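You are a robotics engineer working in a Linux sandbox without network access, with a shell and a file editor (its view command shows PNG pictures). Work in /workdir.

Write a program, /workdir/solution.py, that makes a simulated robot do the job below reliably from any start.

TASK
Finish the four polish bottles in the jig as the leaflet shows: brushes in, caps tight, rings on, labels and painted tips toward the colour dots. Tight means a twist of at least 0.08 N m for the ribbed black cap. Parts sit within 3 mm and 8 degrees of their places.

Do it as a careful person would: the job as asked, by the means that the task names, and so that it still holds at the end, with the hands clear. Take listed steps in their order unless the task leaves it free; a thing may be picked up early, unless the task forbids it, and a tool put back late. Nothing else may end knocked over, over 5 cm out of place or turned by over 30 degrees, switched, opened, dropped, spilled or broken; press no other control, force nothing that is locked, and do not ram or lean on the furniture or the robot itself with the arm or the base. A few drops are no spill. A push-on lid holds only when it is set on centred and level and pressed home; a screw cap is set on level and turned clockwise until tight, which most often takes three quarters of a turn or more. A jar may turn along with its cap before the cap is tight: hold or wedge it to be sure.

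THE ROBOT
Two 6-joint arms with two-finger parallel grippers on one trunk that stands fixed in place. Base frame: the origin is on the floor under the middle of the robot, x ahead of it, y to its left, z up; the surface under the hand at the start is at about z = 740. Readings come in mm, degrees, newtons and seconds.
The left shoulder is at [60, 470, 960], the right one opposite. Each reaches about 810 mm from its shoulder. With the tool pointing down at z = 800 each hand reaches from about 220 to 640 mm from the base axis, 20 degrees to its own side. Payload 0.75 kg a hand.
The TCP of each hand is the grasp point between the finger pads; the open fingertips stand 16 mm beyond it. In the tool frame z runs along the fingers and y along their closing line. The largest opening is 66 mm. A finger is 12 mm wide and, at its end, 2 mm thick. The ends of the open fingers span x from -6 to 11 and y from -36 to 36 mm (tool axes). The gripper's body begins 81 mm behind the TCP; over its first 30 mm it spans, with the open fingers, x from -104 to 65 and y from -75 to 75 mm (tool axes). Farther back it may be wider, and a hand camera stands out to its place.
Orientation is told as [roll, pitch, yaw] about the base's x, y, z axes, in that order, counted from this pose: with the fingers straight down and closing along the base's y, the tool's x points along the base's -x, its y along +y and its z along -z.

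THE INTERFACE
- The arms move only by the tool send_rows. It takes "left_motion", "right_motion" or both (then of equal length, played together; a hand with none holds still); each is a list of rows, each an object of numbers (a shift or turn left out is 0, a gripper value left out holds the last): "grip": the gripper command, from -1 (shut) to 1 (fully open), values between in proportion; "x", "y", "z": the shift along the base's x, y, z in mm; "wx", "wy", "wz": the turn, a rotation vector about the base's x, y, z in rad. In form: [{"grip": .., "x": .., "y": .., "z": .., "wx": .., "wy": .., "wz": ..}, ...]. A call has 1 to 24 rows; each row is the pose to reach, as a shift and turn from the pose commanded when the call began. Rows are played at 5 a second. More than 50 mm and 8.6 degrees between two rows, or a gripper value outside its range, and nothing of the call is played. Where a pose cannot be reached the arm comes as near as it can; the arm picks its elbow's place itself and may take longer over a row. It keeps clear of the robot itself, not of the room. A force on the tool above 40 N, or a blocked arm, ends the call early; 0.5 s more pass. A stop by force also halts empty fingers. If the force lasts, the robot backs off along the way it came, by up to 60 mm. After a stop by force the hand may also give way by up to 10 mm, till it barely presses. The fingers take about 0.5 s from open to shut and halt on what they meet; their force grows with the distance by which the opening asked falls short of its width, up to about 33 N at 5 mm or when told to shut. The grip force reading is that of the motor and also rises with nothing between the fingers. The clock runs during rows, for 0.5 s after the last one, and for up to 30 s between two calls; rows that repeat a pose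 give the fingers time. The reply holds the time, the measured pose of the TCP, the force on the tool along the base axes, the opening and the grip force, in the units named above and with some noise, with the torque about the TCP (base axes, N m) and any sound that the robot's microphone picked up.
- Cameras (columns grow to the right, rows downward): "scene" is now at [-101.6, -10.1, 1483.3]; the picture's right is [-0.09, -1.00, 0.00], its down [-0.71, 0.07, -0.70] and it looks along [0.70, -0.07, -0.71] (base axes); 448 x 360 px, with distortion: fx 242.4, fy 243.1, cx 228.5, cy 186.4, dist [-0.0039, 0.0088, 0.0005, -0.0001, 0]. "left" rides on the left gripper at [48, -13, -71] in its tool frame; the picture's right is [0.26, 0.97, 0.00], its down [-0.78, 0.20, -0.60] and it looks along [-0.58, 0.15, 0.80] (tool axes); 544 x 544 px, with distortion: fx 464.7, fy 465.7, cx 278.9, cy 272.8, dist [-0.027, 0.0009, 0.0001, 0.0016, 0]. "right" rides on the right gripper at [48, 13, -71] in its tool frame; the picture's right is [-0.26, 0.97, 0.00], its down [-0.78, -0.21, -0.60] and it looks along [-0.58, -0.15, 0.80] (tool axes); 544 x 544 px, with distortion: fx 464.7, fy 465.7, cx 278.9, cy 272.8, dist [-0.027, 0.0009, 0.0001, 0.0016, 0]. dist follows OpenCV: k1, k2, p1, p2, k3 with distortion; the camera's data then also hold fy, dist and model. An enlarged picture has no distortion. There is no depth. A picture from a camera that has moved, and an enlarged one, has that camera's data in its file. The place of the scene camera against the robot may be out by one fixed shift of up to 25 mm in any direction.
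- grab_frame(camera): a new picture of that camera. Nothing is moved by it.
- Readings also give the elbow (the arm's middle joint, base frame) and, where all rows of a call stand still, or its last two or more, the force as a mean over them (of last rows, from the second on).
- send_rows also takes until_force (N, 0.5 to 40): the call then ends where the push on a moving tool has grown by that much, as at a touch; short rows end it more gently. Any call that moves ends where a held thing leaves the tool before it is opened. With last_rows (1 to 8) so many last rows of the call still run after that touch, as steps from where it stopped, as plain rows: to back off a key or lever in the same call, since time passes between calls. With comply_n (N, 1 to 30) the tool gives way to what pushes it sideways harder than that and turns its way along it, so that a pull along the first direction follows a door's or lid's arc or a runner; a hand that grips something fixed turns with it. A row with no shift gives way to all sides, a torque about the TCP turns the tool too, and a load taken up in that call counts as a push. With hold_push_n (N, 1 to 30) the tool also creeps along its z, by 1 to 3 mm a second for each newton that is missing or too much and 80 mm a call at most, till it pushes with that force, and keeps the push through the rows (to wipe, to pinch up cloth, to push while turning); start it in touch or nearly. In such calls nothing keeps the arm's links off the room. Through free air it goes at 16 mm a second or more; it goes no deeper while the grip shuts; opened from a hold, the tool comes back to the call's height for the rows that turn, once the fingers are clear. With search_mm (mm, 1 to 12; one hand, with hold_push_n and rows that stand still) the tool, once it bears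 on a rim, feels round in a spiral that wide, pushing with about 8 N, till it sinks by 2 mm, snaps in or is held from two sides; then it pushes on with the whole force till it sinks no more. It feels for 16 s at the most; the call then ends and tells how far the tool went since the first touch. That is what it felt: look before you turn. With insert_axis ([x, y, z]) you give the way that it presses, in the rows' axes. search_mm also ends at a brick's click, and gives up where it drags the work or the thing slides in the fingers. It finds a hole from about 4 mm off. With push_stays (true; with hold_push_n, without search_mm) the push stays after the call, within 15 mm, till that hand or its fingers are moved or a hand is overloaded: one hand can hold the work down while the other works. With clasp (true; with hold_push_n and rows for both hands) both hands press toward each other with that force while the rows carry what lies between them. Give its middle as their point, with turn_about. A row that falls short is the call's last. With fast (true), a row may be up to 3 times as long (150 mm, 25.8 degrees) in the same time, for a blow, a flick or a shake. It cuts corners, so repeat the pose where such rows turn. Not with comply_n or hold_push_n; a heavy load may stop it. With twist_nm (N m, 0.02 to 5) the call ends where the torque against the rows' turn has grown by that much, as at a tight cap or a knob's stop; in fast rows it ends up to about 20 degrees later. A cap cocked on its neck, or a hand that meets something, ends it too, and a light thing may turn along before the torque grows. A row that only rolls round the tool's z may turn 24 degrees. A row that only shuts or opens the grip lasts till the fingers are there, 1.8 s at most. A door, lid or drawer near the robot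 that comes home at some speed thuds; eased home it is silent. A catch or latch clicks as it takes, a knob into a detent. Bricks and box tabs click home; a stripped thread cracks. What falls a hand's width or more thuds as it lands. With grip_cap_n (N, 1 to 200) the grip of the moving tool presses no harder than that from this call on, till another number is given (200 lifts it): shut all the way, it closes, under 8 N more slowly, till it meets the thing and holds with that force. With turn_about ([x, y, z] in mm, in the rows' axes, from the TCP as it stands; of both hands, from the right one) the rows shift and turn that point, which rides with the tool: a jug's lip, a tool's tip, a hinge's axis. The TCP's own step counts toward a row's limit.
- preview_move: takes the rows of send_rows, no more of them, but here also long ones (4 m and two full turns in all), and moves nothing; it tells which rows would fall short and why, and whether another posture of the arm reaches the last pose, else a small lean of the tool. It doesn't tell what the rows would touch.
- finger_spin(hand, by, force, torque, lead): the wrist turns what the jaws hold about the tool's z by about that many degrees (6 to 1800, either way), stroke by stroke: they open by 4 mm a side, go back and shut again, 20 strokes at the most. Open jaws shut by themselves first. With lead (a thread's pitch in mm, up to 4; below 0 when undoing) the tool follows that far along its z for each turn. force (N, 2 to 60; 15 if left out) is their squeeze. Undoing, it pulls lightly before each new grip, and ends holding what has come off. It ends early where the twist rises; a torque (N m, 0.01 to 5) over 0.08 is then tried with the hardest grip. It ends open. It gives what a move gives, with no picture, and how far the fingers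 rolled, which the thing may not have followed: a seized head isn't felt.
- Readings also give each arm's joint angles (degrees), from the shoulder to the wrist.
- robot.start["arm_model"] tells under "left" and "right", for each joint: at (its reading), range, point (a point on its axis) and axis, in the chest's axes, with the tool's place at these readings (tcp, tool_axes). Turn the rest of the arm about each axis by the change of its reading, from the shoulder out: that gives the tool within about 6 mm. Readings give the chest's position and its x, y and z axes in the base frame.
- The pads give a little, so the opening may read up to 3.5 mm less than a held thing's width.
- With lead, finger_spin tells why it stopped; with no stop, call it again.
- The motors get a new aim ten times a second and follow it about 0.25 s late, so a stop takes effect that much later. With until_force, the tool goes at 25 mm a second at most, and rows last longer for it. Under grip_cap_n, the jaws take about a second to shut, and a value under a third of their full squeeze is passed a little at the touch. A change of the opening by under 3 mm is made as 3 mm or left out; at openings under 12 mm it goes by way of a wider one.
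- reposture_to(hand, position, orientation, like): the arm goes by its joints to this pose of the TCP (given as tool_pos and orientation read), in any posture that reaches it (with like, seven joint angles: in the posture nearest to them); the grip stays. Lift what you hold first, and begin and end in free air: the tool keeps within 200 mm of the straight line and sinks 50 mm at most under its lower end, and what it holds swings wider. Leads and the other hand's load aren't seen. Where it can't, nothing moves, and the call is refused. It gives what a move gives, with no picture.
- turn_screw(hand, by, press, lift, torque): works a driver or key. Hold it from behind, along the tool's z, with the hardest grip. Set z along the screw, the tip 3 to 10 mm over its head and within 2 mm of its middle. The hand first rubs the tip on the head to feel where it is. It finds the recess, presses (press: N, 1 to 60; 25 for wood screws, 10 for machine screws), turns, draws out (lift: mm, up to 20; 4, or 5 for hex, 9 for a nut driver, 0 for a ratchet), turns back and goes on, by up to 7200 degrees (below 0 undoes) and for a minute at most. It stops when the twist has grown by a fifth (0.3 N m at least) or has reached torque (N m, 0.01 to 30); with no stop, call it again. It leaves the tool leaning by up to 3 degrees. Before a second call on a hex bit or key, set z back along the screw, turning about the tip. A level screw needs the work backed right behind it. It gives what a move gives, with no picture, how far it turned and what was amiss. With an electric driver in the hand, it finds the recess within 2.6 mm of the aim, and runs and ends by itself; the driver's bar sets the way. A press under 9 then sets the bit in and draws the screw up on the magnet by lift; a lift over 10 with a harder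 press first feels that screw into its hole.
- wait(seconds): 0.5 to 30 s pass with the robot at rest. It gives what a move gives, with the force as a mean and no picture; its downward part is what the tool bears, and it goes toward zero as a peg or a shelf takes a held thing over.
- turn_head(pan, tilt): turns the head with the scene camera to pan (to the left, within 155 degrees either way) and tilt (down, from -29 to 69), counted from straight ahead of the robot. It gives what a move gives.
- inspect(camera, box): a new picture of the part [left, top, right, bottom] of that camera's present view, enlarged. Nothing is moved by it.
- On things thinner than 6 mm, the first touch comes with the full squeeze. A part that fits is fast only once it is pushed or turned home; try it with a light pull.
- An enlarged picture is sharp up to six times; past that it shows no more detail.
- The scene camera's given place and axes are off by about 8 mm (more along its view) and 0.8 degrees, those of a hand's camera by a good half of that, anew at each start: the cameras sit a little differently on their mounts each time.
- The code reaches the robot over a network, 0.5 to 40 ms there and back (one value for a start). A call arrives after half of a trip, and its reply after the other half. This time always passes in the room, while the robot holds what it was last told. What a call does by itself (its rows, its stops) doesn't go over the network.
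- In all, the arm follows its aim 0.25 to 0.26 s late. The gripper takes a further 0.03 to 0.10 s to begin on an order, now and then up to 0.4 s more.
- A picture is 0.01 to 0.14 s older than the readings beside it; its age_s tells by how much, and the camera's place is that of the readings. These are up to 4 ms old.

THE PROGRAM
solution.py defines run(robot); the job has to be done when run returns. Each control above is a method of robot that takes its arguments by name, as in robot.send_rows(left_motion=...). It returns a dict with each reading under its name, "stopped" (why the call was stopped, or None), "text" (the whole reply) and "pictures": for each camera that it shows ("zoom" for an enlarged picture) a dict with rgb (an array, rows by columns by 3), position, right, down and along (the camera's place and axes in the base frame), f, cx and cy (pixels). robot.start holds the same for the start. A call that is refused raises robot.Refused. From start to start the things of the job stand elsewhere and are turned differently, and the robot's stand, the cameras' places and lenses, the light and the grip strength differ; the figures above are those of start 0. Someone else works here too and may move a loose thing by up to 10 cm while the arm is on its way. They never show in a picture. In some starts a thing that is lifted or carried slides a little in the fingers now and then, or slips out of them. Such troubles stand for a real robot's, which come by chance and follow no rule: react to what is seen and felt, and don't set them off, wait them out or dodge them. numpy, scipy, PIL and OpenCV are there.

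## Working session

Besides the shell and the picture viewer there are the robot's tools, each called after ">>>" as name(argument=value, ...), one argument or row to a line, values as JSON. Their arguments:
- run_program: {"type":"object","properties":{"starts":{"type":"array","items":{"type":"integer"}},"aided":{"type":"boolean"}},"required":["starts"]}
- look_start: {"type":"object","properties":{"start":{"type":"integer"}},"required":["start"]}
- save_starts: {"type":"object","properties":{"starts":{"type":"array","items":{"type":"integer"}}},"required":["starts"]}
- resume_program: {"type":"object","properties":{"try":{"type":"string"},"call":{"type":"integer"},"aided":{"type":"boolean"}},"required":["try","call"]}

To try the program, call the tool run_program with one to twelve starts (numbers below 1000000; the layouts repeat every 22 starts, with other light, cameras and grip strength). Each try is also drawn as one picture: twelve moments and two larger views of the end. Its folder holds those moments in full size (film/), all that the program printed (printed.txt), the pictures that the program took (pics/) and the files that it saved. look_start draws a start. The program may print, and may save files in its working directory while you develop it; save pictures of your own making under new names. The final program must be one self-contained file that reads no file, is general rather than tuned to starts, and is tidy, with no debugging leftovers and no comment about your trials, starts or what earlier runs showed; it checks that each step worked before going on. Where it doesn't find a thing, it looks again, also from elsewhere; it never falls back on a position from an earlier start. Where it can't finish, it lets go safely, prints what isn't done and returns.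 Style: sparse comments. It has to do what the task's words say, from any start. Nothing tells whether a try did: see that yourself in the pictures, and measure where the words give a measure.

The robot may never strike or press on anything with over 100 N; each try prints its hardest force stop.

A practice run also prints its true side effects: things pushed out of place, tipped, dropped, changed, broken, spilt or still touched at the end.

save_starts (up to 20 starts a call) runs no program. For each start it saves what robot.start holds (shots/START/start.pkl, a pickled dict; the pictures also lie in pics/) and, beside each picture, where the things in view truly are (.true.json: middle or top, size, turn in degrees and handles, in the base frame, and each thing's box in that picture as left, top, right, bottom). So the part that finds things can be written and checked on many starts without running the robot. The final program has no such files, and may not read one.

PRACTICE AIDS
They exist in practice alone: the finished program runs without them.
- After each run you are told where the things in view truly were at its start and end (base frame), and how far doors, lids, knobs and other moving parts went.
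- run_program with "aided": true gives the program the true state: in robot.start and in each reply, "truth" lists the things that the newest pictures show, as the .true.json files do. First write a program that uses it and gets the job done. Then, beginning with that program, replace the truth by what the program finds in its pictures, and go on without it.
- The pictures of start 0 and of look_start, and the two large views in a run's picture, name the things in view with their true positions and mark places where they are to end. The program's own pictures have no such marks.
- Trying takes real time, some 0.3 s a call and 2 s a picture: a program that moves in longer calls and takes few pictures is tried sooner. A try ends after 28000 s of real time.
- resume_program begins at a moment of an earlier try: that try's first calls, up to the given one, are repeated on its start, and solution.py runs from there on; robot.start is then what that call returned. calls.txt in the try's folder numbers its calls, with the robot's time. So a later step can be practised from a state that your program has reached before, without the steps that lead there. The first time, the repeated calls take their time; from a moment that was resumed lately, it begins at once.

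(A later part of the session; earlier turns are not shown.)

```bash
cd /workdir && cat src/20_vision.py src/25_find.py
```

```text
# ------------------------------------------------------------------ vision

def ramp(value, low, high):
    return np.clip((value - low) / (high - low), 0, 1)


def white_balance(rgb):
    """Channel gains that give the plain surroundings one and the same warm grey."""
    pixels = np.float32(rgb[::3, ::3]).reshape(-1, 3)
    top = pixels.max(1)
    plain = pixels[(top > 0.6 * np.percentile(top, 85)) & (pixels.min(1) > 0.7 * top)]
    return np.float32((1, 0.95, 0.93)) / np.median(plain / plain[:, :1], 0)


class View:
    """An undistorted picture with the pose of its camera."""

    def __init__(self, rgb, f, centre, T, screens=(), slop=1.5):
        self.image = np.float32(rgb) * np.float32(160 / max(np.percentile(rgb[::4, ::4].max(2), 85), 60))
        self.f, self.centre, self.T, self.screens = f, np.array(centre, float), T, list(screens)
        self.size = np.array(rgb.shape[1::-1])
        self.slop, self.tones = slop, {}

    @property
    def eye(self):
        return self.T[:3, 3]

    def renew(self):
        """Takes over what has been learnt about the camera's place since."""
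        change = self.camera.place(self.q) @ inv(self.T)
        for body in [self] + self.screens:
            body.T = change @ body.T

    def project(self, points):
        p = (points - self.eye) @ self.T[:3, :3]
        return self.f * p[..., :2] / np.maximum(p[..., 2:], 1.0) + self.centre

    def rays(self, uv):
        uv = np.asarray(uv, float)
        return unit(np.concatenate([(uv - self.centre) / self.f, np.ones_like(uv[..., :1])], -1)) @ self.T[:3, :3].T

    def on_level(self, uv, z):
        rays = self.rays(uv)
        return self.eye + rays * ((z - self.eye[2]) / np.minimum(rays[..., 2], -1e-3))[..., None]

    def scale(self, point):
        """Pixels for a millimetre at that place."""
        return self.f / np.maximum((point - self.eye) @ self.T[:3, 2], 1.0)

    def shows(self, uv, border=3):
        return np.all((uv >= border) & (uv < self.size - border), -1)

    def tone(self, name):
        """For each pixel, how well it matches a tone, from 0 to 1."""
        if not self.tones:
            self.smooth = cv2.GaussianBlur(self.image, (0, 0), 0.8)
            self.tones["hsv"] = cv2.split(cv2.cvtColor(self.smooth, cv2.COLOR_RGB2HSV))
        if name not in self.tones:
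            self.tones[name] = np.float32(tone_match(name, *self.tones["hsv"]))
        return self.tones[name]

    def blobs(self, name, least, known=(), thick=1):
        """Middles and areas of the patches of a tone, leaving out thin lines and the known clouds of points."""
        mask = np.uint8(self.tone(name) > 0.5)
        for points in known:
            stamp(mask, self.project(points.mean(0) + (points - points.mean(0)) * 1.15), 0)
        if thick > 1:
            mask = cv2.morphologyEx(mask, cv2.MORPH_CLOSE, np.ones((thick // 2, thick // 2)))
            mask = cv2.morphologyEx(mask, cv2.MORPH_OPEN, cv2.getStructuringElement(cv2.MORPH_ELLIPSE, (thick, thick)))
        _, _, stats, centres = cv2.connectedComponentsWithStats(mask)
        keep = np.flatnonzero(stats[1:, 4] >= least) + 1
        return centres[keep], stats[keep, 4]


def stamp(canvas, uv, value):
    cv2.fillConvexPoly(canvas, np.int32(np.round(cv2.convexHull(np.float32(uv)) * 8)), value, shift=3)


def tone_match(name, hue, sat, value):
    def band(middle, width):
        return ramp(np.abs(wrap(hue - middle)), width + 4, width - 4)

    if name == "black":
        return ramp(value + sat * value, 125, 85)
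    if name == "white":
        return ramp(sat, 0.35, 0.2) * ramp(value, 60, 100)
    lit = ramp(sat * value, 8, 20)
    if name == "pink":
        return band(335, 22) * ramp(sat, 0.22, 0.34) * lit
    if name == "teal":
        return band(178, 30) * ramp(sat, 0.22, 0.38) * lit
    if name == "purple":
        return band(275, 28) * ramp(sat, 0.25, 0.4) * lit
    if name == "orange":
        return band(12, 14) * ramp(sat, 0.58, 0.7) * lit
    return band(33, 10) * ramp(sat, 0.28, 0.4) * lit


def sample(image, uv):
    uv = np.float32(uv)
    return cv2.remap(image, uv[..., 0], uv[..., 1], cv2.INTER_LINEAR, borderMode=cv2.BORDER_REPLICATE)


def hidden(eye, points, bodies, tones=None, skip=None, grow=1.5):
    """Which points lie behind one of the bodies, or before one of their own tone."""
    reach = norm(points - eye)
    rays = (points - eye) / reach[:, None]
    out = np.zeros(len(points), bool)
    for body in bodies:
        origin, local = apply(inv(body.T), eye), rays @ body.T[:3, :3]
        for solid in body.shape.solids:
            to = solid.centre - origin
            near = np.flatnonzero(to @ to - (local @ to) ** 2 < (solid.radius + grow) ** 2)
            if skip is not None:
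                near = near[skip[near] != id(solid)]
            if len(near):
                entry = solid.entry(origin, local[near], grow)
                out[near] |= entry < reach[near] - 2 * grow - 0.5
                if tones is not None and solid.tone:
                    out[near] |= np.isfinite(entry) & (tones[near] == solid.tone)
    return out


def outline(view, shape, T, others=()):
    """Points on the visible edges of a shape, their outward normals in the picture, their tones."""
    pieces = []
    for solid in shape.solids:
        if solid.traced:
            points = apply(T, solid.points)
            uv = view.project(points)
            loop = cv2.convexHull(np.float32(uv), returnPoints=False)[:, 0]
            loop = np.r_[loop, loop[0]]
            run = np.r_[0, np.cumsum(norm(np.diff(uv[loop], axis=0)) + 1e-6)]
            count = int(np.clip(run[-1] / view.scale(points.mean(0)) / shape.step, 12, 160))
            at = np.interp((np.arange(count) + 0.5) / count * run[-1], run, np.arange(len(run)))
            a, b = points[loop[at.astype(int)]], points[loop[at.astype(int) + 1]]
            pieces.append((a + (b - a) * (at % 1)[:, None], unit(b - a), solid.tone, id(solid)))
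    for mark in shape.marks:
        rays = unit(apply(inv(T), view.eye) - mark.points)
        rise = rays @ mark.facing
        keep = rise > 0.15
        if mark.window:
            radius, level = mark.window
            keep = norm((mark.points * rays[:, 2:] + rays * (level - mark.points[:, 2:]))[:, :2]) < radius * abs(rise)
        along = -mark.along * np.sign(rise)[:, None] @ T[:3, :3].T
        pieces.append((apply(T, mark.points[keep]), along[keep], mark.tone, id(shape.solids[0]) if mark.window else 0))
    counts = [len(piece[0]) for piece in pieces]
    points, along = (np.vstack([piece[i] for piece in pieces]) for i in (0, 1))
    tones = np.repeat(np.array([piece[2] for piece in pieces], object), counts)
    owners = np.repeat([piece[3] for piece in pieces], counts)
    uv = view.project(points)
    normals = unit(view.project(points + 0.1 * along) - uv)[:, ::-1] * (1, -1)
    keep = view.shows(uv) & ~hidden(view.eye, points, others, tones)
    traced = owners != 0
    if len(shape.solids) > 1:
        keep &= ~hidden(view.eye, points, [Body(shape, T)], np.where(traced, tones, None), owners, 0.1)
    return points[keep], normals[keep], tones[keep]


def find_edges(view, uv, normals, tones, radius):
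    """Offset along each normal to the likeliest edge, and how clear that edge is."""
    view.tone("black")
    pitch = max(0.5, radius / 12, min(radius, 5) / 4)
    steps = np.arange(-radius - 5 * pitch, radius + 5.1 * pitch, pitch)
    line = uv[:, None] + normals[:, None] * steps[:, None]
    aside = normals[:, None, ::-1] * (1.5, -1.5)
    profile = sum(sample(view.smooth, line + k * aside) for k in (-1, 0, 1)) / 3
    slope = norm(profile[:, 2:] - profile[:, :-2]) / np.sqrt(2 * pitch)
    before, here, after = slope[:, 3:-5], slope[:, 4:-4], slope[:, 5:-3]
    clear = ramp(here, 1.2, 6) * ((here >= before) & (here > after))
    for tone in set(tones) - {None}:
        rows = tones == tone
        match = profile[rows].max(2) if tone == "black" else sample(view.tone(tone), line[rows])
        inside = (match[:, :-10] + match[:, 2:-8]) / 2
        outside = (match[:, 8:-2] + match[:, 10:]) / 2
        if tone == "black":
            clear[rows] *= ramp(inside / (outside + 5), 0.95, 0.7) * ramp(inside, 135, 95)
        else:
            least = 0.8 * inside if tone == "white" else 0.5 * (1 - outside)
            clear[rows] *= np.maximum(ramp(inside - outside, 0, 0.5), least)
    offsets = steps[5:-5]
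    best = (clear * np.minimum(here, 40) ** 0.3 * np.exp(-(offsets / radius) ** 2)).argmax(1)
    a, b, c, clear = (m[np.arange(len(uv)), best] for m in (before, here, after, clear))
    return offsets[best] + pitch * np.clip((a - c) / np.minimum(2 * (a - 2 * b + c), -1e-6), -1, 1), clear


def pixel_motion(view, points, normals, about):
    """How far points move along their normals in the picture for each part of a step."""
    p = (points - view.eye) @ view.T[:3, :3]
    g = np.c_[normals, -np.sum(normals * p[:, :2], 1) / p[:, 2]] * (view.f / p[:, 2:]) @ view.T[:3, :3].T
    return np.hstack([g, np.radians(np.cross(points - about, g))])


class Fit:
    """A shape drawn onto the edges in pictures, starting from a guess with its covariance.

    The pose is the one that the first picture shows; each other camera may be off a little.
    """

    def __init__(self, views, shape, guess, cov, others=(), reach=4.0, start=None):
        self.shape, self.T, self.cov = shape, guess if start is None else start, cov
        self.score, self.count = 0.0, 0
        prior = np.linalg.inv(block_diag(cov, *[spread(*[view.slop] * 3, 0.3, 0.3, 0.3) for view in views[1:]]))
        slips = np.zeros((len(views), 6))
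        for stage in np.geomspace(reach, 0.6, int(2.5 + 2 * np.log(reach / 0.6))):
            traces = [self.trace(view, moved(self.T, slip), stage, others) for view, slip in zip(views, slips)]
            counts = [len(trace[0]) for trace in traces]
            if counts[0] < 10:
                return
            points, motion, offset, clear = (np.concatenate(column) for column in zip(*traces))
            source = np.repeat(np.arange(len(views)), counts)
            J = np.hstack([motion] + [motion * (source == i)[:, None] for i in range(1, len(views))])
            drift = np.r_[gap(self.T, guess, self.T[:3, 3]), slips[1:].ravel()]
            step = np.zeros(len(prior))
            for width in (0.4, 0.25, 0.15, 0.15):
                weight = 11 * clear / (1 + ((offset - J @ step) / width) ** 2)
                info = (J.T * weight) @ J
                step = np.linalg.solve(info + prior, (J.T * weight) @ offset - prior @ drift)
            self.T = moved(self.T, step[:6])
            slips[1:] += step[6:].reshape(-1, 6)
        self.good = clear / (1 + ((offset - J @ step) / 0.5) ** 4)
        self.scores = [self.good[source == i].sum() / max(count, 1) for i, count in enumerate(counts)]
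        self.score, self.count = self.good.sum() / (len(points) + 2), counts[0]
        self.info, self.cov = info[:6, :6], np.linalg.inv(info + prior)[:6, :6]
        self.poses = [moved(self.T, slip) for slip in slips]
        self.points, self.source = points, source

    def trace(self, view, T, reach, others):
        """Edge points, how they move and how far off they are, in units of the search radius."""
        points, normals, tones = outline(view, self.shape, T, view.screens + list(others))
        if not len(points):
            return points, np.zeros((0, 6)), np.zeros(0), np.zeros(0)
        radius = max(2.0, reach * view.scale(T[:3, 3]))
        offset, clear = find_edges(view, view.project(points), normals, tones, radius)
        return points, pixel_motion(view, points, normals, T[:3, 3]) / radius, offset / radius, clear


def spot_jig(view, guess=None, cov=None, filled=()):
    """The pose of the jig that puts its dots, or the bottles in filled pockets, on blobs of their colours; or None."""
    spots = []
    for slot, colour in enumerate(COLOURS):
        uv, area = view.blobs(colour, 15)
        anchor, least, most = (POCKETS[slot] + Z * 12, 250, 2000) if slot in filled else (DOTS[slot], 60, 300)
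        places = view.on_level(uv, JIG_TOP + anchor[2])
        slant = np.abs(view.rays(uv)[:, 2]) / (view.rays(uv) @ view.T[:3, 2])
        size = area / view.scale(places) ** 2 / slant
        near = True if guess is None else norm(places - apply(guess, anchor)) < 60
        keep = (size > least) & (size < most) & near
        spots.append([None] + [(slot, pixel, place @ (1, 1j, 0), anchor @ (1, 1j, 0))
                               for pixel, place in zip(uv[keep], places[keep])][:6])
    best = (1, None)
    for choice in itertools.product(*spots):
        if choice.count(None) < 2:
            have, uv, places, anchors = map(np.array, zip(*filter(None, choice)))
            spin, origin = np.linalg.lstsq(np.c_[anchors, np.ones(len(have))], places, rcond=None)[0]
            miss = np.abs(places - origin - spin * anchors).max()
            worth = len(have) - miss / (8 if filled else 4) - 6 * abs(abs(spin) - 1)
            if worth > best[0]:
                best = (worth, flat(origin.real, origin.imag, JIG_TOP, np.angle(spin, deg=True)), have, uv)
    if best[1] is None:
        return None
    _, T, have, uv = best
    if guess is None:
        return T
    T, prior = guess, np.linalg.inv(cov)
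    for _ in range(5):
        points = apply(T, DOTS[have])
        J = np.vstack([pixel_motion(view, points, np.tile(n, (len(have), 1)), T[:3, 3]) for n in np.eye(2)])
        miss = (uv - view.project(points)).T.ravel()
        T = moved(T, np.linalg.solve(J.T @ J + prior, J.T @ miss - prior @ gap(T, guess, T[:3, 3])))
    return T


def spot_board(view, shape, others):
    """Fits a board to the largest patch of wood."""
    wood = cv2.morphologyEx(np.uint8(view.tone("wood") > 0.5), cv2.MORPH_OPEN, np.ones((5, 5)))
    patches = cv2.findContours(wood, cv2.RETR_EXTERNAL, cv2.CHAIN_APPROX_SIMPLE)[0]
    if not patches:
        return None
    border = view.on_level(max(patches, key=cv2.contourArea)[:, 0], TABLE + 8)
    (x, y), (a, b), yaw = cv2.minAreaRect(np.float32(border[:, :2]))
    cov = spread(20, 20, 8, 1, 1, 5)
    fits = [Fit([view], shape, flat(x, y, TABLE + 8, yaw + 90 * (b > a) + flip), cov, others, 25) for flip in (0, 180)]
    best = max(fits, key=lambda fit: fit.score + 0.1 * (shape is BRUSH_BOARD) * len(racked_brushes(view, fit.T)))
    return best if best.score > 0.45 else None


def racked_brushes(view, T):
    """The holes of the rack over which a white head shows."""
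    holes = apply(T, RACK_HOLES)
    heads = holes[:, None] + lathe((2.5, 16), (2.5, 22))
    return holes[sample(view.tone("white"), view.project(heads)).mean(1) > 0.3]


def detect_racked(views, at, span, board):
    """The best fit of a brush that hangs in the rack near a point."""
    def fit_at(start, views):
        rack = Body(board.shape, shifted(board.T, start - at))
        return Fit(views, BRUSH, pose(start), spread(5, 5, 1.5, 0.7, 0.7, 1), [rack], 3.5)

    steps = np.linspace(-span, span, span // 3 + 1)
    best = max((fit_at(at + d, views[:1]) for d in grid(steps, steps, [0])), key=lambda fit: fit.score)
    return fit_at(best.T[:3, 3], views)


def floor_at(point, supports):
    for body in supports:
        solid = body.shape.solids[0]
        if solid.distance(np.r_[apply(inv(body.T), point)[:2], solid.centre[2]]) < 0:
            return body.at[2]
    return TABLE


def levelled(shape, T, within=10):
    """The pose made exactly upright or lying if it nearly is, else None."""
    R = T[:3, :3]
    axes = {"bottle": (X, -X, Y, -Y, Z), "ring": (Z, -Z), "cap": (Z, -Z, unit(R[2] * (1, 1, 0)))}.get(shape.name, ())
    for axis in axes:
        tilt = angle(R @ axis, Z)
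        if tilt < within and norm(axis) > 0:
            return pose(T[:3, 3], turn(unit(np.cross(R @ axis, Z)) * tilt) @ R)
    return None


def grounded(shape, T, eye, floor):
    """The pose slid along the line of sight till the thing touches that level."""
    ray = T[:3, 3] - eye
    return shifted(T, ray / ray[2] * (floor - apply(T, shape.points)[:, 2].min()))


def at_rest(views, shape, T, others, supports, reach):
    """Fits of a thing that lies level or leans on something, marked down as far as they are unlikely."""
    def nearest(fit):
        filled = apply(fit.T, shape.surface)
        return min([solid.distance(apply(inv(body.T), filled)).min()
                    for body in supports for solid in body.shape.solids], default=9.0)

    level, eye = levelled(shape, T), views[0].eye
    fits = []
    if level is not None:
        for floor in {TABLE} | {body.at[2] for body in supports}:
            guess = grounded(shape, level, eye, floor)
            if any(floor_at(guess[:3, 3] + d, supports) == floor for d in circle(4, 0, 4)):
                fits.append(Fit(views, shape, guess, spread(6, 6, 1, 0.4, 0.4, 10), others, reach + 1))
    if level is None or angle(level[:3, 2], T[:3, 2]) > 3:
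        fit = Fit(views, shape, grounded(shape, T, eye, TABLE), spread(8, 8, 3, 10, 10, 12), others, reach)
        fit = Fit(views, shape, grounded(shape, fit.T, eye, TABLE), spread(6, 6, 1.5, 8, 8, 8), others, 1.5, fit.T)
        fit.score -= 0.03 + 0.07 * ramp(nearest(fit), 2, 5)
        fits.append(fit)
    for fit in fits:
        fit.score -= 0.2 * ramp(-nearest(fit), 2.5, 6) + 0.05 * (shape.name == "ring" and fit.T[2, 2] < 0.5)
    return fits


def proposals(view, shape, at, span, others, count):
    """Poses near a point in which the shape covers the most of its tone."""
    half = int(shape.radius * 1.15 + 2)
    size = 2 * (half + int(span)) + 1
    patch = View(np.zeros((size, size, 3), np.uint8), norm(at - view.eye), (size // 2, size // 2),
                 pose(view.eye, frame_with_z(at - view.eye, view.T[:3, 0])))
    pixels = grid(range(size), range(size))[:, ::-1]
    rays = patch.rays(pixels)
    uv = view.project(view.eye + 100 * rays).reshape(size, size, 2)
    blur = max(0.4 * view.scale(at), 0.3)
    own, white = (sample(cv2.GaussianBlur(view.tone(name), (0, 0), blur), uv) for name in (shape.tone, "white"))
    if shape.name == "cap":
        own = cv2.morphologyEx(own, cv2.MORPH_CLOSE, np.ones((4, 4)))
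    if shape.name == "bottle":
        own = np.maximum(own, white * cv2.morphologyEx(own, cv2.MORPH_CLOSE, np.ones((17, 17))) * 0.6)
    tones = np.full(len(rays), shape.tone, object)
    known = view.shows(uv) & ~hidden(view.eye, view.eye + (patch.f - 8) * rays, view.screens + others,
                                     tones, grow=0.5).reshape(size, size)
    evidence = [np.float32((own - 0.3) * known), np.float32(0.7 * (white - 0.5) * known)]
    found = []
    for R in shape.attitudes:
        T, canvas = pose(at, R), np.zeros((size, size), np.uint8)
        for solid in sorted(shape.solids, key=lambda solid: -norm(apply(T, solid.centre) - view.eye)):
            stamp(canvas, patch.project(apply(T, solid.points)), 1 + (solid.tone != shape.tone))
        rims = [np.float32(patch.project(apply(T, mark.points))) for mark in shape.marks if mark.window]
        if rims:
            area, hole = cv2.intersectConvexConvex(*map(cv2.convexHull, rims))
            if area > 4:
                stamp(canvas, hole, 0)
        canvas = canvas[size // 2 - half:size // 2 + half + 1, size // 2 - half:size // 2 + half + 1]
        match = sum(cv2.matchTemplate(evidence[i - 1], np.float32(canvas == i), cv2.TM_CCORR)
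                    for i in range(1, canvas.max() + 1))
        _, worth, _, corner = cv2.minMaxLoc(match)
        found.append((worth, pose(view.eye + patch.f * patch.rays(np.add(corner, half)), R)))
    chosen = {True: [], False: []}
    for worth, T in sorted(found, key=lambda option: -option[0]):
        steady = levelled(shape, T) is not None
        group = chosen[steady]
        if worth > 50 and len(group) < count and all(differ(shape, T, U) for U in group):
            group.append(T)
    return chosen[True] + chosen[False]


def differ(shape, A, B):
    if norm(A[:3, 3] - B[:3, 3]) > 6:
        return True
    R = A[:3, :3].T @ B[:3, :3]
    spin = abs(wrap(heading(R[:, 0]), 90 if shape.name == "bottle" else 360))
    return R[2, 2] < 0.92 or (spin > 22 and shape.name in ("bottle", "ring"))


def turned_over(T):
    return T @ pose(R=turn(X * 180))


def detect(views, shape, at, span, others, supports):
    """The best fit of a thing that rests near a point, or None."""
    fits = []
    for view in views[:2]:
        for T in proposals(view, shape, at, span, others, 5 if shape.name == "bottle" else 3):
            tries = at_rest([view], shape, T, others, supports, 3.5)
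            fits += sorted(tries, key=lambda fit: -fit.score)[:2]
    starts = []
    for fit in sorted(fits, key=lambda fit: -fit.score):
        if fit.score > 0.2 and len(starts) < 6 and all(differ(shape, fit.T, T) for T in starts):
            starts.append(fit.T)
    if shape.name == "cap":
        starts = starts[:3] + [T @ pose(Z * along) for T in starts[:1] for along in (-5, 5)]
        starts += [turned_over(T) for T in starts]
    fits = [fit for T in starts for fit in at_rest(views, shape, T, others, supports, 3.0)]
    return max(fits, key=lambda fit: fit.score, default=None)


def patch_values(view, image, T, points, facing, others):
    """The picture's values at those points of a face that show, and how squarely it is seen."""
    points = apply(T, points)
    uv = view.project(points)
    shown = view.shows(uv) & ~hidden(view.eye, points, view.screens + others, grow=1.0)
    weight = ramp(unit(view.eye - points.mean(0)) @ T[:3, :3] @ facing, 0.2, 0.45) * ramp(shown.mean(), 0.2, 0.5)
    return (np.median(sample(image, uv[None, shown])), weight) if weight else (0.0, 0.0)


def quarter(T, count):
    return T @ pose(R=turn(Z * 90 * count))


def label_signs(view, T, colour, others):
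    """For each side of a bottle: above 0 where the label shows, below 0 where there is none."""
    signs = np.zeros(4)
    for k in range(4):
        (label, weight), (foot, _) = (
            patch_values(view, view.tone(colour), quarter(T, k), grid(range(-8, 9, 2), [-14], heights), -Y, others)
            for heights in (range(-4, 6), range(-19, -9)))
        white, _ = patch_values(view, view.tone("white"), quarter(T, k), grid(range(-8, 9, 2), [-14], range(-4, 6)), -Y, others)
        signs[k] = weight * (-1 if label > 0.6 else (label < 0.3) * max(foot > 0.5, 0.6 * (white > 0.7)))
    return signs


def bore_signs(view, T, others):
    """For the lower and the upper end of a cap: above 0 where the bore shows, below 0 where it is shut."""
    view.tone("black")
    signs = np.zeros(2)
    for k, end in enumerate((-1, 1)):
        (inner, weight), (rim, seen) = (
            patch_values(view, view.smooth.sum(2), T, lathe(*[(r, 18 * end) for r in radii]), Z * end, others)
            for radii in ((2, 3.5, 5), (7.6, 8.2)))
        signs[k] = min(weight, seen) * (2 * ramp(inner / max(rim, 1), 0.93, 0.8) - 1)
    return signs
```

```bash
cd /workdir && cat src/30_arm.py src/40_space.py
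```

```text
# ------------------------------------------------------- cameras and arms

def picture_pose(picture):
    axes = np.array([picture[name] for name in ("right", "down", "along")], float).T
    return pose(picture["position"], Rotation.from_matrix(axes).as_matrix())


class Camera:
    """Subclasses tell where it is, given the errors found so far."""

    def __init__(self, robot, name, sigmas):
        self.robot, self.name, self.sigmas = robot, name, np.array(sigmas, float)
        self.errors, self.cov = np.zeros(len(sigmas)), np.diag(self.sigmas ** 2)
        self.lens = robot.start["pictures"][name]
        self.size = np.array(self.lens["rgb"].shape[1::-1])
        self.balance, self.q = white_balance(self.lens["rgb"]), None

    def screens(self):
        return []

    def pixel(self, point):
        p = apply(inv(self.place(self.q)), point)
        return self.lens["f"] * p[..., :2] / np.maximum(p[..., 2:], 1) + (self.lens["cx"], self.lens["cy"])

    def look(self, at=None, span=None):
        """The whole view, or the part of it that shows a ball of that radius."""
        corner, size = np.zeros(2), self.size
        if at is not None:
            depth = max(apply(inv(self.place(self.q)), at)[2], 1)
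            size = self.size * np.clip(2 * span * self.lens["f"] / depth / self.size.min(), 1 / 6, 1)
            corner = np.clip(self.pixel(at) - size / 2, 0, self.size - size)
        box = [int(v) for v in np.round(np.r_[corner, corner + size])]
        picture = self.robot.inspect(camera=self.name, box=box)["pictures"]["zoom"]
        view = View(picture["rgb"] * self.balance, picture["f"], (picture["cx"], picture["cy"]),
                    self.place(self.q), self.screens(), self.slop)
        view.camera, view.q = self, self.q
        return view

    def doubt(self, q, about):
        """Covariance of the pose that a thing at that place seems to have."""
        J = self.jacobian(q, about)
        return J @ self.cov @ J.T + self.jitter(q, about)

    def jitter(self, q, about):
        J = np.hstack([slides(np.eye(3)), screws(np.eye(3), self.place(q)[:3, 3], about)])
        return J @ spread(0.4, 0.4, 0.4, *[self.wobble] * 3) @ J.T


class Head(Camera):
    wobble, slop = 0.02, 4.0

    def __init__(self, robot):
        super().__init__(robot, "scene", [15, 15, 15, 0.8, 0.8, 0.8])
        self.given = picture_pose(self.lens)

    def place(self, q):
        return moved(self.given, self.errors)

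    def jacobian(self, q, about):
        return np.hstack([slides(np.eye(3)), screws(np.eye(3), self.place(q)[:3, 3], about)])


PAD = np.array([3.4, 0.0, 12.0])
FRICTION = np.array([0.27, 0.68, 0.42, 0.12, 0.15, 0.27])
RUN_UP = np.array([0.4, 1.2, 0.6, 1.0, 1.2, 0.8])
GIVE = np.array([0.0, 0.16, 0.15, 0.75, 0.35, 0.0])


def sag(q):
    """How far the command has to lead each joint to bear the arm's weight."""
    T, places, axes = chain(q)
    links = ((1, 0.8, places[2] / 2), (2, 0.7, (places[2] + places[3]) / 2),
             (5, 0.9, places[3] + 90 * T[:3, 2] - 5 * T[:3, 0]))
    lean = np.cross(Z, axes)
    return GIVE * 9.81e-3 * sum(mass * np.sum((centre - places) * lean, 1) * (np.arange(6) <= last)
                                for last, mass, centre in links)


class Arm(Camera):
    """Its errors: six joint offsets, a shift of the shoulder, a step of the camera on its mount."""
    wobble, slop = 0.15, 1.5

    def __init__(self, robot, name):
        super().__init__(robot, name, [1.5, 1.5, 1.5, 3, 3, 3, 6, 6, 4, 4, 4, 4, 0.5, 0.5, 0.5])
        self.side = 1 if name == "left" else -1
        self.shoulder = np.array([60.0, 470.0 * self.side, 960.0])
        self.read(robot.start)
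        self.slack, self.grip, self.sighted = np.zeros(6), 1.0, False
        self.load = self.held = None
        self.order, self.spindle = self.lead(self.q), 0 * Z
        axes = self.nominal(self.q)[:3, :3].T @ picture_pose(self.lens)[:3, :3]
        self.given = pose((48.05, -12.72 * self.side, -70.95), axes)

    def read(self, reply):
        R = Rotation.from_euler("xyz", reply[self.name + "_orientation"], degrees=True).as_matrix() @ DOWN
        q = joints_for(pose(np.array(reply[self.name + "_tool_pos"]) - self.shoulder, R))
        told = np.array(reply[self.name + "_joint angles"])[[0, 1, 3, 4, 5, 6]]
        told = told * ((-1, 1, 1, -1, 1, -1) if self.side > 0 else 1)
        self.q = q if np.all(np.abs(q - told) < 1.5) else told
        self.opening = reply[self.name + "_opening"]
        self.force, self.twist = reply[self.name + "_contact_force"], reply[self.name + "_moment"][2]
        self.stopped = reply.get("stopped")

    def nominal(self, q):
        return shifted(chain(q)[0], self.shoulder)

    def lead(self, q):
        return self.nominal(q + sag(q) + FRICTION * self.slack)

    def tool(self, q=None):
        return shifted(self.nominal((self.q if q is None else q) + self.errors[:6]), self.errors[6:9])

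    def joints(self, T):
        return joints_for(shifted(T, -self.shoulder - self.errors[6:9])) - self.errors[:6]

    def mount(self):
        return moved(self.given, self.errors[9:])

    def place(self, q):
        return self.tool(q) @ self.mount()

    def jacobian(self, q, about):
        T, places, axes = chain(q + self.errors[:6])
        return np.hstack([screws(axes, places + self.shoulder + self.errors[6:9], about), slides(np.eye(3)),
                          slides(T[:3, :3].T), screws(T[:3, :3].T, self.place(q)[:3, 3], about)])

    def screens(self):
        return [Body(fingers(self.opening), self.tool())]

    def play(self, orders, grips=None, **options):
        """Sends commanded poses, split up as far as the limits on rows ask."""
        rows, last = [], self.order
        for i, order in enumerate(orders):
            step = gap(order, last)
            count = int(max(norm(step[:3]) / 48, norm(step[3:]) / 8.3)) + 1
            rows += [(moved(last, step * k / count), self.grip if grips is None else grips[i])
                     for k in range(1, count + 1)]
            last = order
        for first in range(0, len(rows), 24):
            batch = rows[first:first + 24]
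            steps = [gap(order, self.order) * np.r_[1, 1, 1, [np.pi / 180] * 3] for order, _ in batch]
            motion = [dict(zip(("x", "y", "z", "wx", "wy", "wz", "grip"), map(float, (*step, grip))))
                      for step, (_, grip) in zip(steps, batch)]
            try:
                self.read(self.robot.send_rows(**{self.name + "_motion": motion}, **options))
            except self.robot.Refused as refusal:
                raise Trouble(f"a move was refused: {refusal}")
            self.order, self.grip = batch[-1]
            if self.stopped:
                self.slack = np.zeros(6)
                self.order, self.spindle = self.lead(self.q), 0.1 * Z
                return False
        return True

    def anchor(self):
        """Reckons the commanded pose anew after a free move. The spindle averages what such moves tell of its z axis."""
        order = self.lead(self.q)
        self.order, self.spindle = order, 0.95 * order[:3, :3].T @ self.order[:3, :3] @ self.spindle + Z

    def follow(self, path, free=True, hold=1, **options):
        """Runs through joint angles, leading each joint by its friction and its sag."""
        orders, last = [], self.q
        for q in path:
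            slack = np.where(np.abs(q - last) > 0.02, np.sign(q - last), self.slack)
            reverses, self.slack = any(slack[:3] != self.slack[:3]), slack
            orders += [self.lead(last)] * (reverses and not orders) + [self.lead(q)]
            last = q
        done = self.play(orders + orders[-1:] * hold, **options)
        if free and done:
            self.anchor()
        return done

    def line(self, T, pace=8.0, **options):
        """Moves the tool straight to a pose, by that many millimetres a row."""
        start = self.tool()
        step = gap(T, start)
        shares = np.linspace(0, 1, int(max(norm(step[:3]) / pace, norm(step[3:]) / 5)) + 2)[1:]
        path = self.joints(np.array([moved(start, step * share) for share in shares]))
        path = path[np.isfinite(path).all(1)]
        if len(path) < 0.6 * len(shares):
            raise Trouble("out of reach")
        return self.follow(path, **options)

    def miss(self, T, point=PAD):
        return gap(T, self.tool(), apply(self.tool(), point))

    def push(self):
        """By how many millimetres the command lies lower than the last free move has needed."""
        return self.lead(self.q)[2, 3] - self.order[2, 3]

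    def nudge(self, step, point=PAD, rows=1):
        about = apply(self.order, point)
        return self.play([moved(self.order, step * (k + 1) / rows, about) for k in range(rows)])

    def roll(self, by, pace=8.0, sink=0.0, **options):
        """Turns the last joint alone; clockwise from above for a hand that points down."""
        step = np.r_[-Z * sink, self.order[:3, :3] @ unit(self.spindle) * by]
        count = int(abs(by) / pace + 0.99)
        return self.play([moved(self.order, step * (k + 1) / count) for k in range(count)], **options)

    def settle(self, T, point=PAD, onward=-Z, within=0.6, tries=5):
        """Runs up to a pose, each joint from the side on which it will go on, till friction leaves little miss."""
        trend = self.joints(shifted(T, onward * 15)) - self.joints(T)
        self.slack, mark = np.where(trend < -0.05, -1.0, 1.0), T
        for count in range(tries):
            q = self.joints(mark)
            if not np.isfinite(q).all():
                raise Trouble("out of reach")
            path = [q - self.slack * (RUN_UP + 2 * FRICTION)] * 2 + [q - self.slack * RUN_UP * k for k in (0.6, 0.3, 0, 0)]
            if not self.play([self.lead(q) for q in path]):
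                raise Trouble("the hand met something")
            miss = self.miss(T, point)
            if norm(np.cross(miss[:3], onward)) < within * (1 + 0.15 * count) and norm(miss[:3]) < 2.5:
                break
            mark = moved(mark, miss * (0.6, 0.6, 0.6, 0.3, 0.3, 0.3), apply(mark, point))
        self.anchor()

    def sweep(self, *corners, pace=40.0):
        """Joint angles along a path through the corners, easing in and out."""
        corners = np.array([self.q, *corners])
        lengths = np.max(np.abs(np.diff(corners, axis=0)) * (10, 10, 7, 5, 5, 5), 1) + 1e-6
        run = np.r_[0, np.cumsum(lengths)]
        count = int(run[-1] / pace + 2)
        pace_of = np.minimum(1, np.minimum(np.arange(count) + 1, count - np.arange(count) - 0.6) / 2.5)
        at = np.cumsum(pace_of) / pace_of.sum() * run[-1]
        return np.stack([np.interp(at, run, corners[:, j]) for j in range(6)], 1)

    def set_opening(self, opening, hold=3, **options):
        self.play([self.order] * (1 + hold), [np.clip(opening / 33 - 1, -1, 1)] * (1 + hold), **options)


class Calibration:
    """Finds the errors of arms and cameras from pictures of the fingers and of flat things."""

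    def __init__(self, cameras):
        self.cameras, self.sightings, self.places, self.marks = cameras, [], [], {}

    def mark(self, body):
        """From now on the body counts as a landmark that lies at a new place."""
        self.marks[body] = len(self.places)
        self.places.append(body.T)

    def add(self, view, fit, body=None):
        """Takes in a fit of a landmark or, with none given, of the fingers."""
        rough = 0.8 if fit.shape.name == "board" else 0.15
        cov = np.linalg.inv(fit.info + np.eye(6) * 1e-4) + spread(rough, rough, rough, 0.1, 0.1, 0.1)
        seen = inv(view.T) @ fit.T
        self.sightings.append((view.camera, view.q, seen, cov, self.marks.get(body)))
        self.solve()
        view.renew()
        fit.T = view.T @ seen
        if body:
            body.T = self.places[self.marks[body]]

    def solve(self):
        ends = np.cumsum([0] + [len(camera.errors) for camera in self.cameras])
        spans = {camera: slice(a, b) for camera, a, b in zip(self.cameras, ends, ends[1:])}
        sigmas = np.concatenate([camera.sigmas for camera in self.cameras] + [[1e3] * 3] * len(self.places))
        level = np.eye(6)[:, [0, 1, 5]]
        for _ in range(3):
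            H = np.diag(sigmas ** -2.0)
            g = H @ np.concatenate([camera.errors for camera in self.cameras] + [np.zeros(3)] * len(self.places))
            for camera, q, seen, cov, index in self.sightings:
                seen = camera.place(q) @ seen
                about = seen[:3, 3]
                J = np.zeros((6, len(sigmas)))
                J[:, spans[camera]] = camera.jacobian(q, about)
                if index is None:
                    J[:, spans[camera]][:, :9] = 0
                    miss = -gap(camera.tool(q), seen)
                else:
                    J[:, ends[-1] + 3 * index:][:, :3] = -level
                    miss, cov = -gap(self.places[index], seen), cov + camera.jitter(q, about)
                W = np.linalg.inv(cov)
                W /= np.sqrt(1 + miss @ W @ miss / 12)
                H += J.T @ W @ J
                g += J.T @ W @ miss
            step = -np.linalg.solve(H, g)
            for camera, span in spans.items():
                camera.errors, camera.cov = camera.errors + step[span], np.linalg.inv(H[span, span])
            self.places = [moved(T, level @ d) for T, d in zip(self.places, step[ends[-1]:].reshape(-1, 3))]


# ---------------------------------------------------------------- free space

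def fixture(*spans):
    return Body(Shape("fixture", [Solid(block(*spans))]), np.eye(4))


STAND = fixture((-200, 188), (-700, 700), (700, 838))
CLUTTER = fixture((200, 800), (-500, 520), (700, 802))


def distances(points, bodies, far=30.0, floor=TABLE):
    """How far each point is from the table and the bodies, counted up to a limit."""
    cloud = points.reshape(-1, 3)
    d = np.minimum(cloud[:, 2] - floor, far)
    x, y, z = np.ascontiguousarray(cloud.T)
    for body in bodies:
        for solid in body.shape.solids:
            corners = apply(body.T, solid.points)
            low, high = corners.min(0) - far, corners.max(0) + far
            near = np.flatnonzero((z < high[2]) & (x > low[0]) & (x < high[0]) & (y > low[1]) & (y < high[1]))
            if len(near):
                d[near] = np.minimum(d[near], solid.distance(apply(inv(body.T), cloud[near])))
    return d.reshape(points.shape[:-1])


def carried(poses, points):
    return points @ np.swapaxes(poses[..., :3, :3], -1, -2) + poses[..., None, :3, 3]


def room(poses, points, bodies, far=30.0):
    """For each tool pose, the least distance of the points that ride on it."""
    return np.concatenate([distances(carried(poses[i:i + 200], points), bodies, far).min(-1)
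                           for i in range(0, len(poses), 200)] + [[]])


def poses_from(places, axes):
    T = np.zeros(np.broadcast_shapes(places.shape[:-1], axes.shape[:-2]) + (4, 4))
    T[..., :3, :3], T[..., :3, 3], T[..., 3, 3] = axes, places, 1
    return T


def raised(arm, q, height):
    """Joint angles with the tool that much higher, drawn in as far as the reach asks."""
    T = arm.tool(q)
    inward = -unit((T[:3, 3] - HAND * T[:3, 2] - arm.shoulder) * (1, 1, 0))
    for pull in (0, 4, 10, 20, 40):
        up = arm.joints(shifted(T, Z * height + inward * pull))
        if within_limits(up):
            return up
    return q - np.degrees(height / 550) * np.eye(6)[1]


def route(arm, goal, points, bodies, margin=22.0):
    """Corners of a low but clear path to the joint angles."""
    ends = room(np.array([arm.tool(), arm.tool(goal)]), points, bodies)
    heights = sorted(itertools.product((0, 25, 55, 90, 140), repeat=2), key=lambda h: max(h) + sum(h))
    best = (-np.inf, None)
    for first, second in heights:
        corners = np.array([arm.q, raised(arm, arm.q, first), raised(arm, goal, second), goal])
        legs = [np.linspace(a, b, int(np.abs(b - a).max() / 2) + 2) for a, b in zip(corners, corners[1:])]
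        poses = np.array([arm.tool(q) for q in np.vstack(legs)])
        run = np.r_[0, np.cumsum(norm(np.diff(poses[:, :3, 3], axis=0)))]
        wanted = np.minimum(np.minimum(ends[0] - 2 + 0.2 * run, ends[1] - 2 + 0.2 * (run[-1] - run)), margin)
        upright = np.r_[np.ones(len(legs[0])), np.zeros(len(legs[1])), np.ones(len(legs[2]))] > 0
        wanted[upright] = min(ends.min() - 2, 6)
        spare = np.min(room(poses, points, bodies) - wanted)
        if spare >= 0:
            return corners[1:]
        best = max(best, (spare, corners[1:]), key=lambda option: option[0])
    if best[0] < -12:
        raise Trouble("no clear path")
    return best[1]


POSTURES = np.array([aim(azimuth, tilt, roll) for tilt in (0, 12, 24, 36, 48, 58)
                     for azimuth in range(0, 360, 20 if tilt else 360) for roll in range(-180, 180, 20)])


def viewpoints(arm, at, distance):
    """Joint angles, tool poses and camera places from which a point shows between the fingers."""
    mount = arm.mount()
    sight = mount[:3, :3] @ unit(np.array([0, -0.12, 1]))
    eyes = at - distance * POSTURES @ sight
    poses = poses_from(eyes - POSTURES @ mount[:3, 3], POSTURES)
    q = arm.joints(poses)
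    keep = within_limits(q) & (np.abs(q[:, 3]) < 70) & (eyes[:, 2] > at[2] + 0.35 * distance)
    return q[keep], poses[keep], eyes[keep]
```

```bash
cd /workdir && cat src/45_grasps.py
```

```text
# ------------------------------------------------------------------ grasps

TILTS = np.arange(-135, 136, 9)


def pinches(shape, closings, width, holds):
    """Tool poses in the thing's frame for each closing line and each (contact, depth, cost)."""
    axes = np.array([turn(y * tilt) @ np.stack([np.cross(y, z), y, z], 1)
                     for y in closings for z in [X if abs(y[2]) > 0.5 else -Z]
                     for tilt in (around(9) if abs(y[2]) > 0.5 else TILTS)])
    found = []
    for contact, depth, cost in holds:
        tools = poses_from(np.array(contact) - axes @ (PAD[0], 0, depth), axes)
        points = carried(tools, finger_points(width + 1.5))
        clear = np.min([solid.distance(points).min(1) for solid in shape.solids], 0) > 0
        found.append((tools[clear], np.full(clear.sum(), width), np.full(clear.sum(), cost)))
    return found


@functools.cache
def grasps(kind):
    """Tool poses in the part's frame, the widths that they hold and how much they are to be avoided."""
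    def level(*azimuths):
        return [turn(Z * azimuth) @ X for azimuth in azimuths]

    if kind == "bottle":
        shape = bottle(None)
        found = (pinches(shape, level(*around(90)), 28.0, [(Z * 3, 9.5, 0), (Z * -3, 8, 0.2), (Z * 5, 12, 0.6)])
                 + pinches(shape, level(*around(15)), 12.4, [(Z * 18.5, 12, 2.0)])
                 + pinches(shape, (Z, -Z), 48.0, [(Z * 0, 9, 1.0)]))
    elif kind == "cap":
        found = (pinches(CAP, level(*around(15)), 19.8, [(Z * 5, 7, 0), (Z * 2, 11, 0.3)])
                 + pinches(CAP, (Z, -Z), 36.0, [(Z * 0, 10, 1.0)]))
    elif kind == "ring":
        found = [grasp for azimuth in range(-48, 49, 12) for grasp in pinches(
            ring(None), level(azimuth, azimuth + 180), 28.0,
            [(Z * 0, 12.7, abs(azimuth) / 70), (Z * 1.5, 13, 0.5 + abs(azimuth) / 70), (Z * 2.5, 14, 1.2 + abs(azimuth) / 70)])]
    else:
        found = pinches(BRUSH, level(*around(15)), 9.0, [(Z * 20.5, 11.5, 0), (Z * 21.5, 13, 0.4)])
    return tuple(np.concatenate(column) for column in zip(*found))


def hand_points(opening):
    return np.vstack([finger_points(opening), HAND_BODY])


def hull(points):
    return points[ConvexHull(points).vertices]


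def hemmed(tools, costs, bodies):
    """The costs of tool poses, raised where the back of the hand comes near something."""
    ok = np.isfinite(costs)
    spare = room(tools[ok], HAND_BODY[::3], bodies, 20)
    costs[ok] += np.where(spare < 6, np.inf, 2 * ramp(spare, 20, 6))
    return costs


def strain(arm, tools, rise=25.0):
    """How awkward tool poses are; infinite if they, or those somewhat above, are out of reach."""
    q = arm.joints(tools)
    spare = np.minimum(q - JOINT_LOW, JOINT_HIGH - q)
    tilt = angle(tools[..., :3, 2], -Z)
    cost = (ramp(spare, 15, 0).sum(-1) + (tilt / 50) ** 2 + ramp(tools[..., 2, 0], 0, -0.7)
            + np.abs(q[..., 5]) / 400 + np.abs(q[..., 3]) / 90)
    corners = hull(hand_points(20))
    ok = within_limits(q) & (tilt < 75)
    ok[ok] = (within_limits(arm.joints(shifted(tools[ok], Z * rise)))
              & ((tools[ok][:, 2, :3] @ corners.T).min(1) + tools[ok][:, 2, 3] > TABLE + 1))
    return np.where(ok, cost, np.inf)


def blindness(arm, tools):
    """How badly the hand's camera looks down on what the fingers hold."""
    slant = angle(tools[..., :3, :3] @ (arm.mount()[:3, 3] - PAD), Z)
    return np.where(slant > 62, np.inf, 2 * ramp(slant, 42, 62))


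def crowding(tool, width, bodies, back):
    """The best opening for coming to a pose from that far back, and how tight it is; infinite if it hits."""
    best = (np.inf, None)
    poses = np.array([tool] + [shifted(tool, Z * 5 + back * share) for share in (0, 0.3, 0.6, 1)])
    for extra in (16, 8):
        opening = min(width + extra, 66)
        d = distances(carried(poses, hand_points(opening)), bodies, 12)
        if d.min() > 0.5:
            fine = len(finger_points(opening))
            cost = 1.5 * ramp(d[1:, :fine].min(), 5.5, 0) + 2 * ramp(d[:, fine:].min(), 12, 0) + 0.8 * (extra < 10)
            best = min(best, (cost, opening), key=lambda option: option[0])
            if cost < 0.8:
                break
    return best


def resting(part, spot, R):
    T = pose((*spot, 0), R)
    return shifted(T, Z * (TABLE - apply(T, part.shape.points)[:, 2].min()))


def stages(part, spots):
    """Poses in which a part can be put down for a new grasp."""
    kinds = [np.eye(3)] * (part.kind != "brush")
    if part.kind != "ring" and part.T[2, 2] < 0.7:
        lowest = min(range(4), key=lambda k: quarter(part.T, k)[2, 0])
        kinds.append(turn(Y * 90) @ turn(Z * -90 * lowest))
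    return np.array([resting(part, spot, turn(Z * yaw) @ R) for spot in spots for R in kinds for yaw in around(18)])


class Move:
    """One grasp and the pose to which it carries the part."""

    def __init__(self, arm, reach, grasp, width, opening, target, final, cost):
        self.arm, self.reach, self.grasp, self.width, self.opening = arm, reach, grasp, width, opening
        self.target, self.final, self.cost = target, final, cost


def plan_move(arm, part, goals, spots, bodies, rise, slant=0.0, direct=True):
    """The first move of the cheapest way to one of the goals, or None. The grasp may be askew by the slant."""
    tools, widths, flaws = grasps(part.kind)
    askew = [np.eye(4)] if not slant else [inv(part.T) @ moved(part.T, np.r_[0, 0, 0, axis * slant])
                                           for axis in (X, -X, Y, -Y, Z, -Z)]
    targets = np.concatenate([goals, stages(part, spots).reshape(-1, 4, 4)])
    final = np.arange(len(targets)) < len(goals)
    poses = targets[:, None] @ tools
    placing = hemmed(poses, strain(arm, poses) * np.where(final, 1.5, 0.7)[:, None], bodies)
    placing[final] += blindness(arm, poses[final])
    onward = np.where(final, 0, np.inf)
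    for _ in range(2):
        onward[~final] = (placing[~final] + flaws + (placing + onward[:, None]).min(0)).min(1) + 2.5
    if not direct:
        onward[final] = np.inf
    placing = placing + onward[:, None]
    picking = strain(arm, part.T @ np.array(askew)[:, None] @ tools, rise) + flaws
    total = picking + placing.min(0)
    best = None
    for variant, i in zip(*np.unravel_index(np.argsort(total, axis=None)[:500], total.shape)):
        if total[variant, i] >= (best.cost if best else np.inf):
            break
        reach = askew[variant] @ tools[i]
        tool = part.T @ reach
        tight, opening = crowding(tool, widths[i] + slant / 3, bodies, -tool[:3, 2] * 40)
        for k in np.argsort(placing[:, i])[:6 * (opening is not None)]:
            cost = picking[variant, i] + tight + placing[k, i]
            if cost < (best.cost if best else np.inf):
                cost += crowding(targets[k] @ tools[i], widths[i] - 6, bodies, Z * 40)[0]
            if cost < (best.cost if best else np.inf):
                best = Move(arm, reach, tools[i], widths[i], opening, targets[k], final[k], cost)
    return best


# ------------------------------------------------------- drawing the jig near

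SHOULDERS = np.array([(60, 470), (60, -470)])
JIG_RIM = np.vstack([grid(np.linspace(-150, 150, 9), (-33, 33)), grid((-150, 150), (0,))])


def plane(states, points):
    """Points of the jig for states of x, y and yaw in radians."""
    c, s = np.cos(states[..., None, 2]), np.sin(states[..., None, 2])
    x, y = points[..., 0], points[..., 1]
    return np.stack([c * x - s * y, s * x + c * y], -1) + states[..., None, :2]


def state_of(T):
    return np.r_[T[:2, 3], np.radians(heading(T[:3, 0]))]


def remoteness(states):
    """By how many millimetres the jig misses a place where the arms can work upright over all its pockets."""
    pockets = plane(states, POCKETS)
    reach = norm(pockets[..., None, :] - SHOULDERS)
    return (np.maximum(reach.min(-1).max(-1) - 555, 0) + np.maximum(reach.max((-1, -2)) - 645, 0)
            + np.maximum(305 - pockets[..., 0].min(-1), 0))


def dragged(states, pins, ends, spin_radius, steps=10):
    """The states through which the jig slides while a pin in it is drawn straight to a point."""
    track = []
    for left in range(steps, 0, -1):
        arm = plane(states, pins[:, None])[:, 0] - states[:, :2]
        step = (ends - states[:, :2] - arm) / left
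        shift = ((spin_radius ** 2 * step + arm * np.sum(arm * step, 1, keepdims=True))
                 / (spin_radius ** 2 + np.sum(arm ** 2, 1, keepdims=True)))
        states = states + np.c_[shift, (arm[:, 0] * shift[:, 1] - arm[:, 1] * shift[:, 0]) / spin_radius ** 2]
        track.append(states)
    return np.array(track)


def plan_pull(T, slots, bodies):
    """The first of the pulls that bring the jig near: the arm's number, the pocket and where it is drawn to."""
    taken = np.ones((300, 400), np.uint8)
    for body in bodies:
        for solid in body.shape.solids:
            stamp(taken, (apply(body.T, solid.points)[:, 1::-1] + (600, 0)) / 3, 0)
    free = cv2.distanceTransform(taken, cv2.DIST_L2, 3) * 3

    def clearance(states):
        cells = np.int32((plane(states, JIG_RIM) + (0, 600)) / 3 + 0.5)
        return free[np.clip(cells[..., 0], 0, 299), np.clip(cells[..., 1], 0, 399)].min(-1)

    steps = np.vstack([circle(length, 0, 24) for length in (30, 55, 85, 120, 160, 200)])[:, :2]
    states, spent, firsts, best = state_of(T)[None], np.zeros(1), None, (np.inf, None)
    for _ in range(4):
        parent, slot, step = np.int32(grid(range(len(states)), slots, range(len(steps)))).T
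        starts = plane(states[parent], POCKETS[slot, None])[:, 0]
        ends = starts + steps[step]
        reach = np.maximum(*(norm(points[:, None] - SHOULDERS) for points in (starts, ends)))
        keep = (reach.min(1) < 650) & (starts[:, 0] > 222) & (ends[:, 0] > 250) & (ends[:, 0] < 580)
        parent, slot, step, ends, reach = (column[keep] for column in (parent, slot, step, ends, reach))
        tracks = np.array([dragged(states[parent], POCKETS[slot], ends, radius) for radius in (80, 110)])
        squeeze = np.maximum(np.minimum(clearance(states)[parent], 18) - clearance(tracks), 0).mean(1).max(0)
        spent = (spent[parent] + 12 + 0.04 * norm(steps[step]) + 12 * squeeze + 0.3 * np.maximum(reach.min(1) - 600, 0)
                 + 40 * np.abs(tracks[0, -1, :, 2] - tracks[1, -1, :, 2]))
        firsts = np.c_[reach.argmin(1), slot, ends] if firsts is None else firsts[parent]
        states = tracks[:, -1].mean(0)
        total = spent + 1.5 * remoteness(states)
        _, distinct = np.unique(np.round(states[np.argsort(total)] / (35, 35, 0.3)), axis=0, return_index=True)
        beam = np.argsort(total)[np.sort(distinct)[:30]]
        if not len(beam):
            break
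        best = min(best, (total[beam[0]], firsts[beam[0]]), key=lambda option: option[0])
        states, spent, firsts = states[beam], spent[beam], firsts[beam]
    if best[1] is None:
        raise Trouble("the jig is out of reach")
    return int(best[1][0]), int(best[1][1]), best[1][2:]
```

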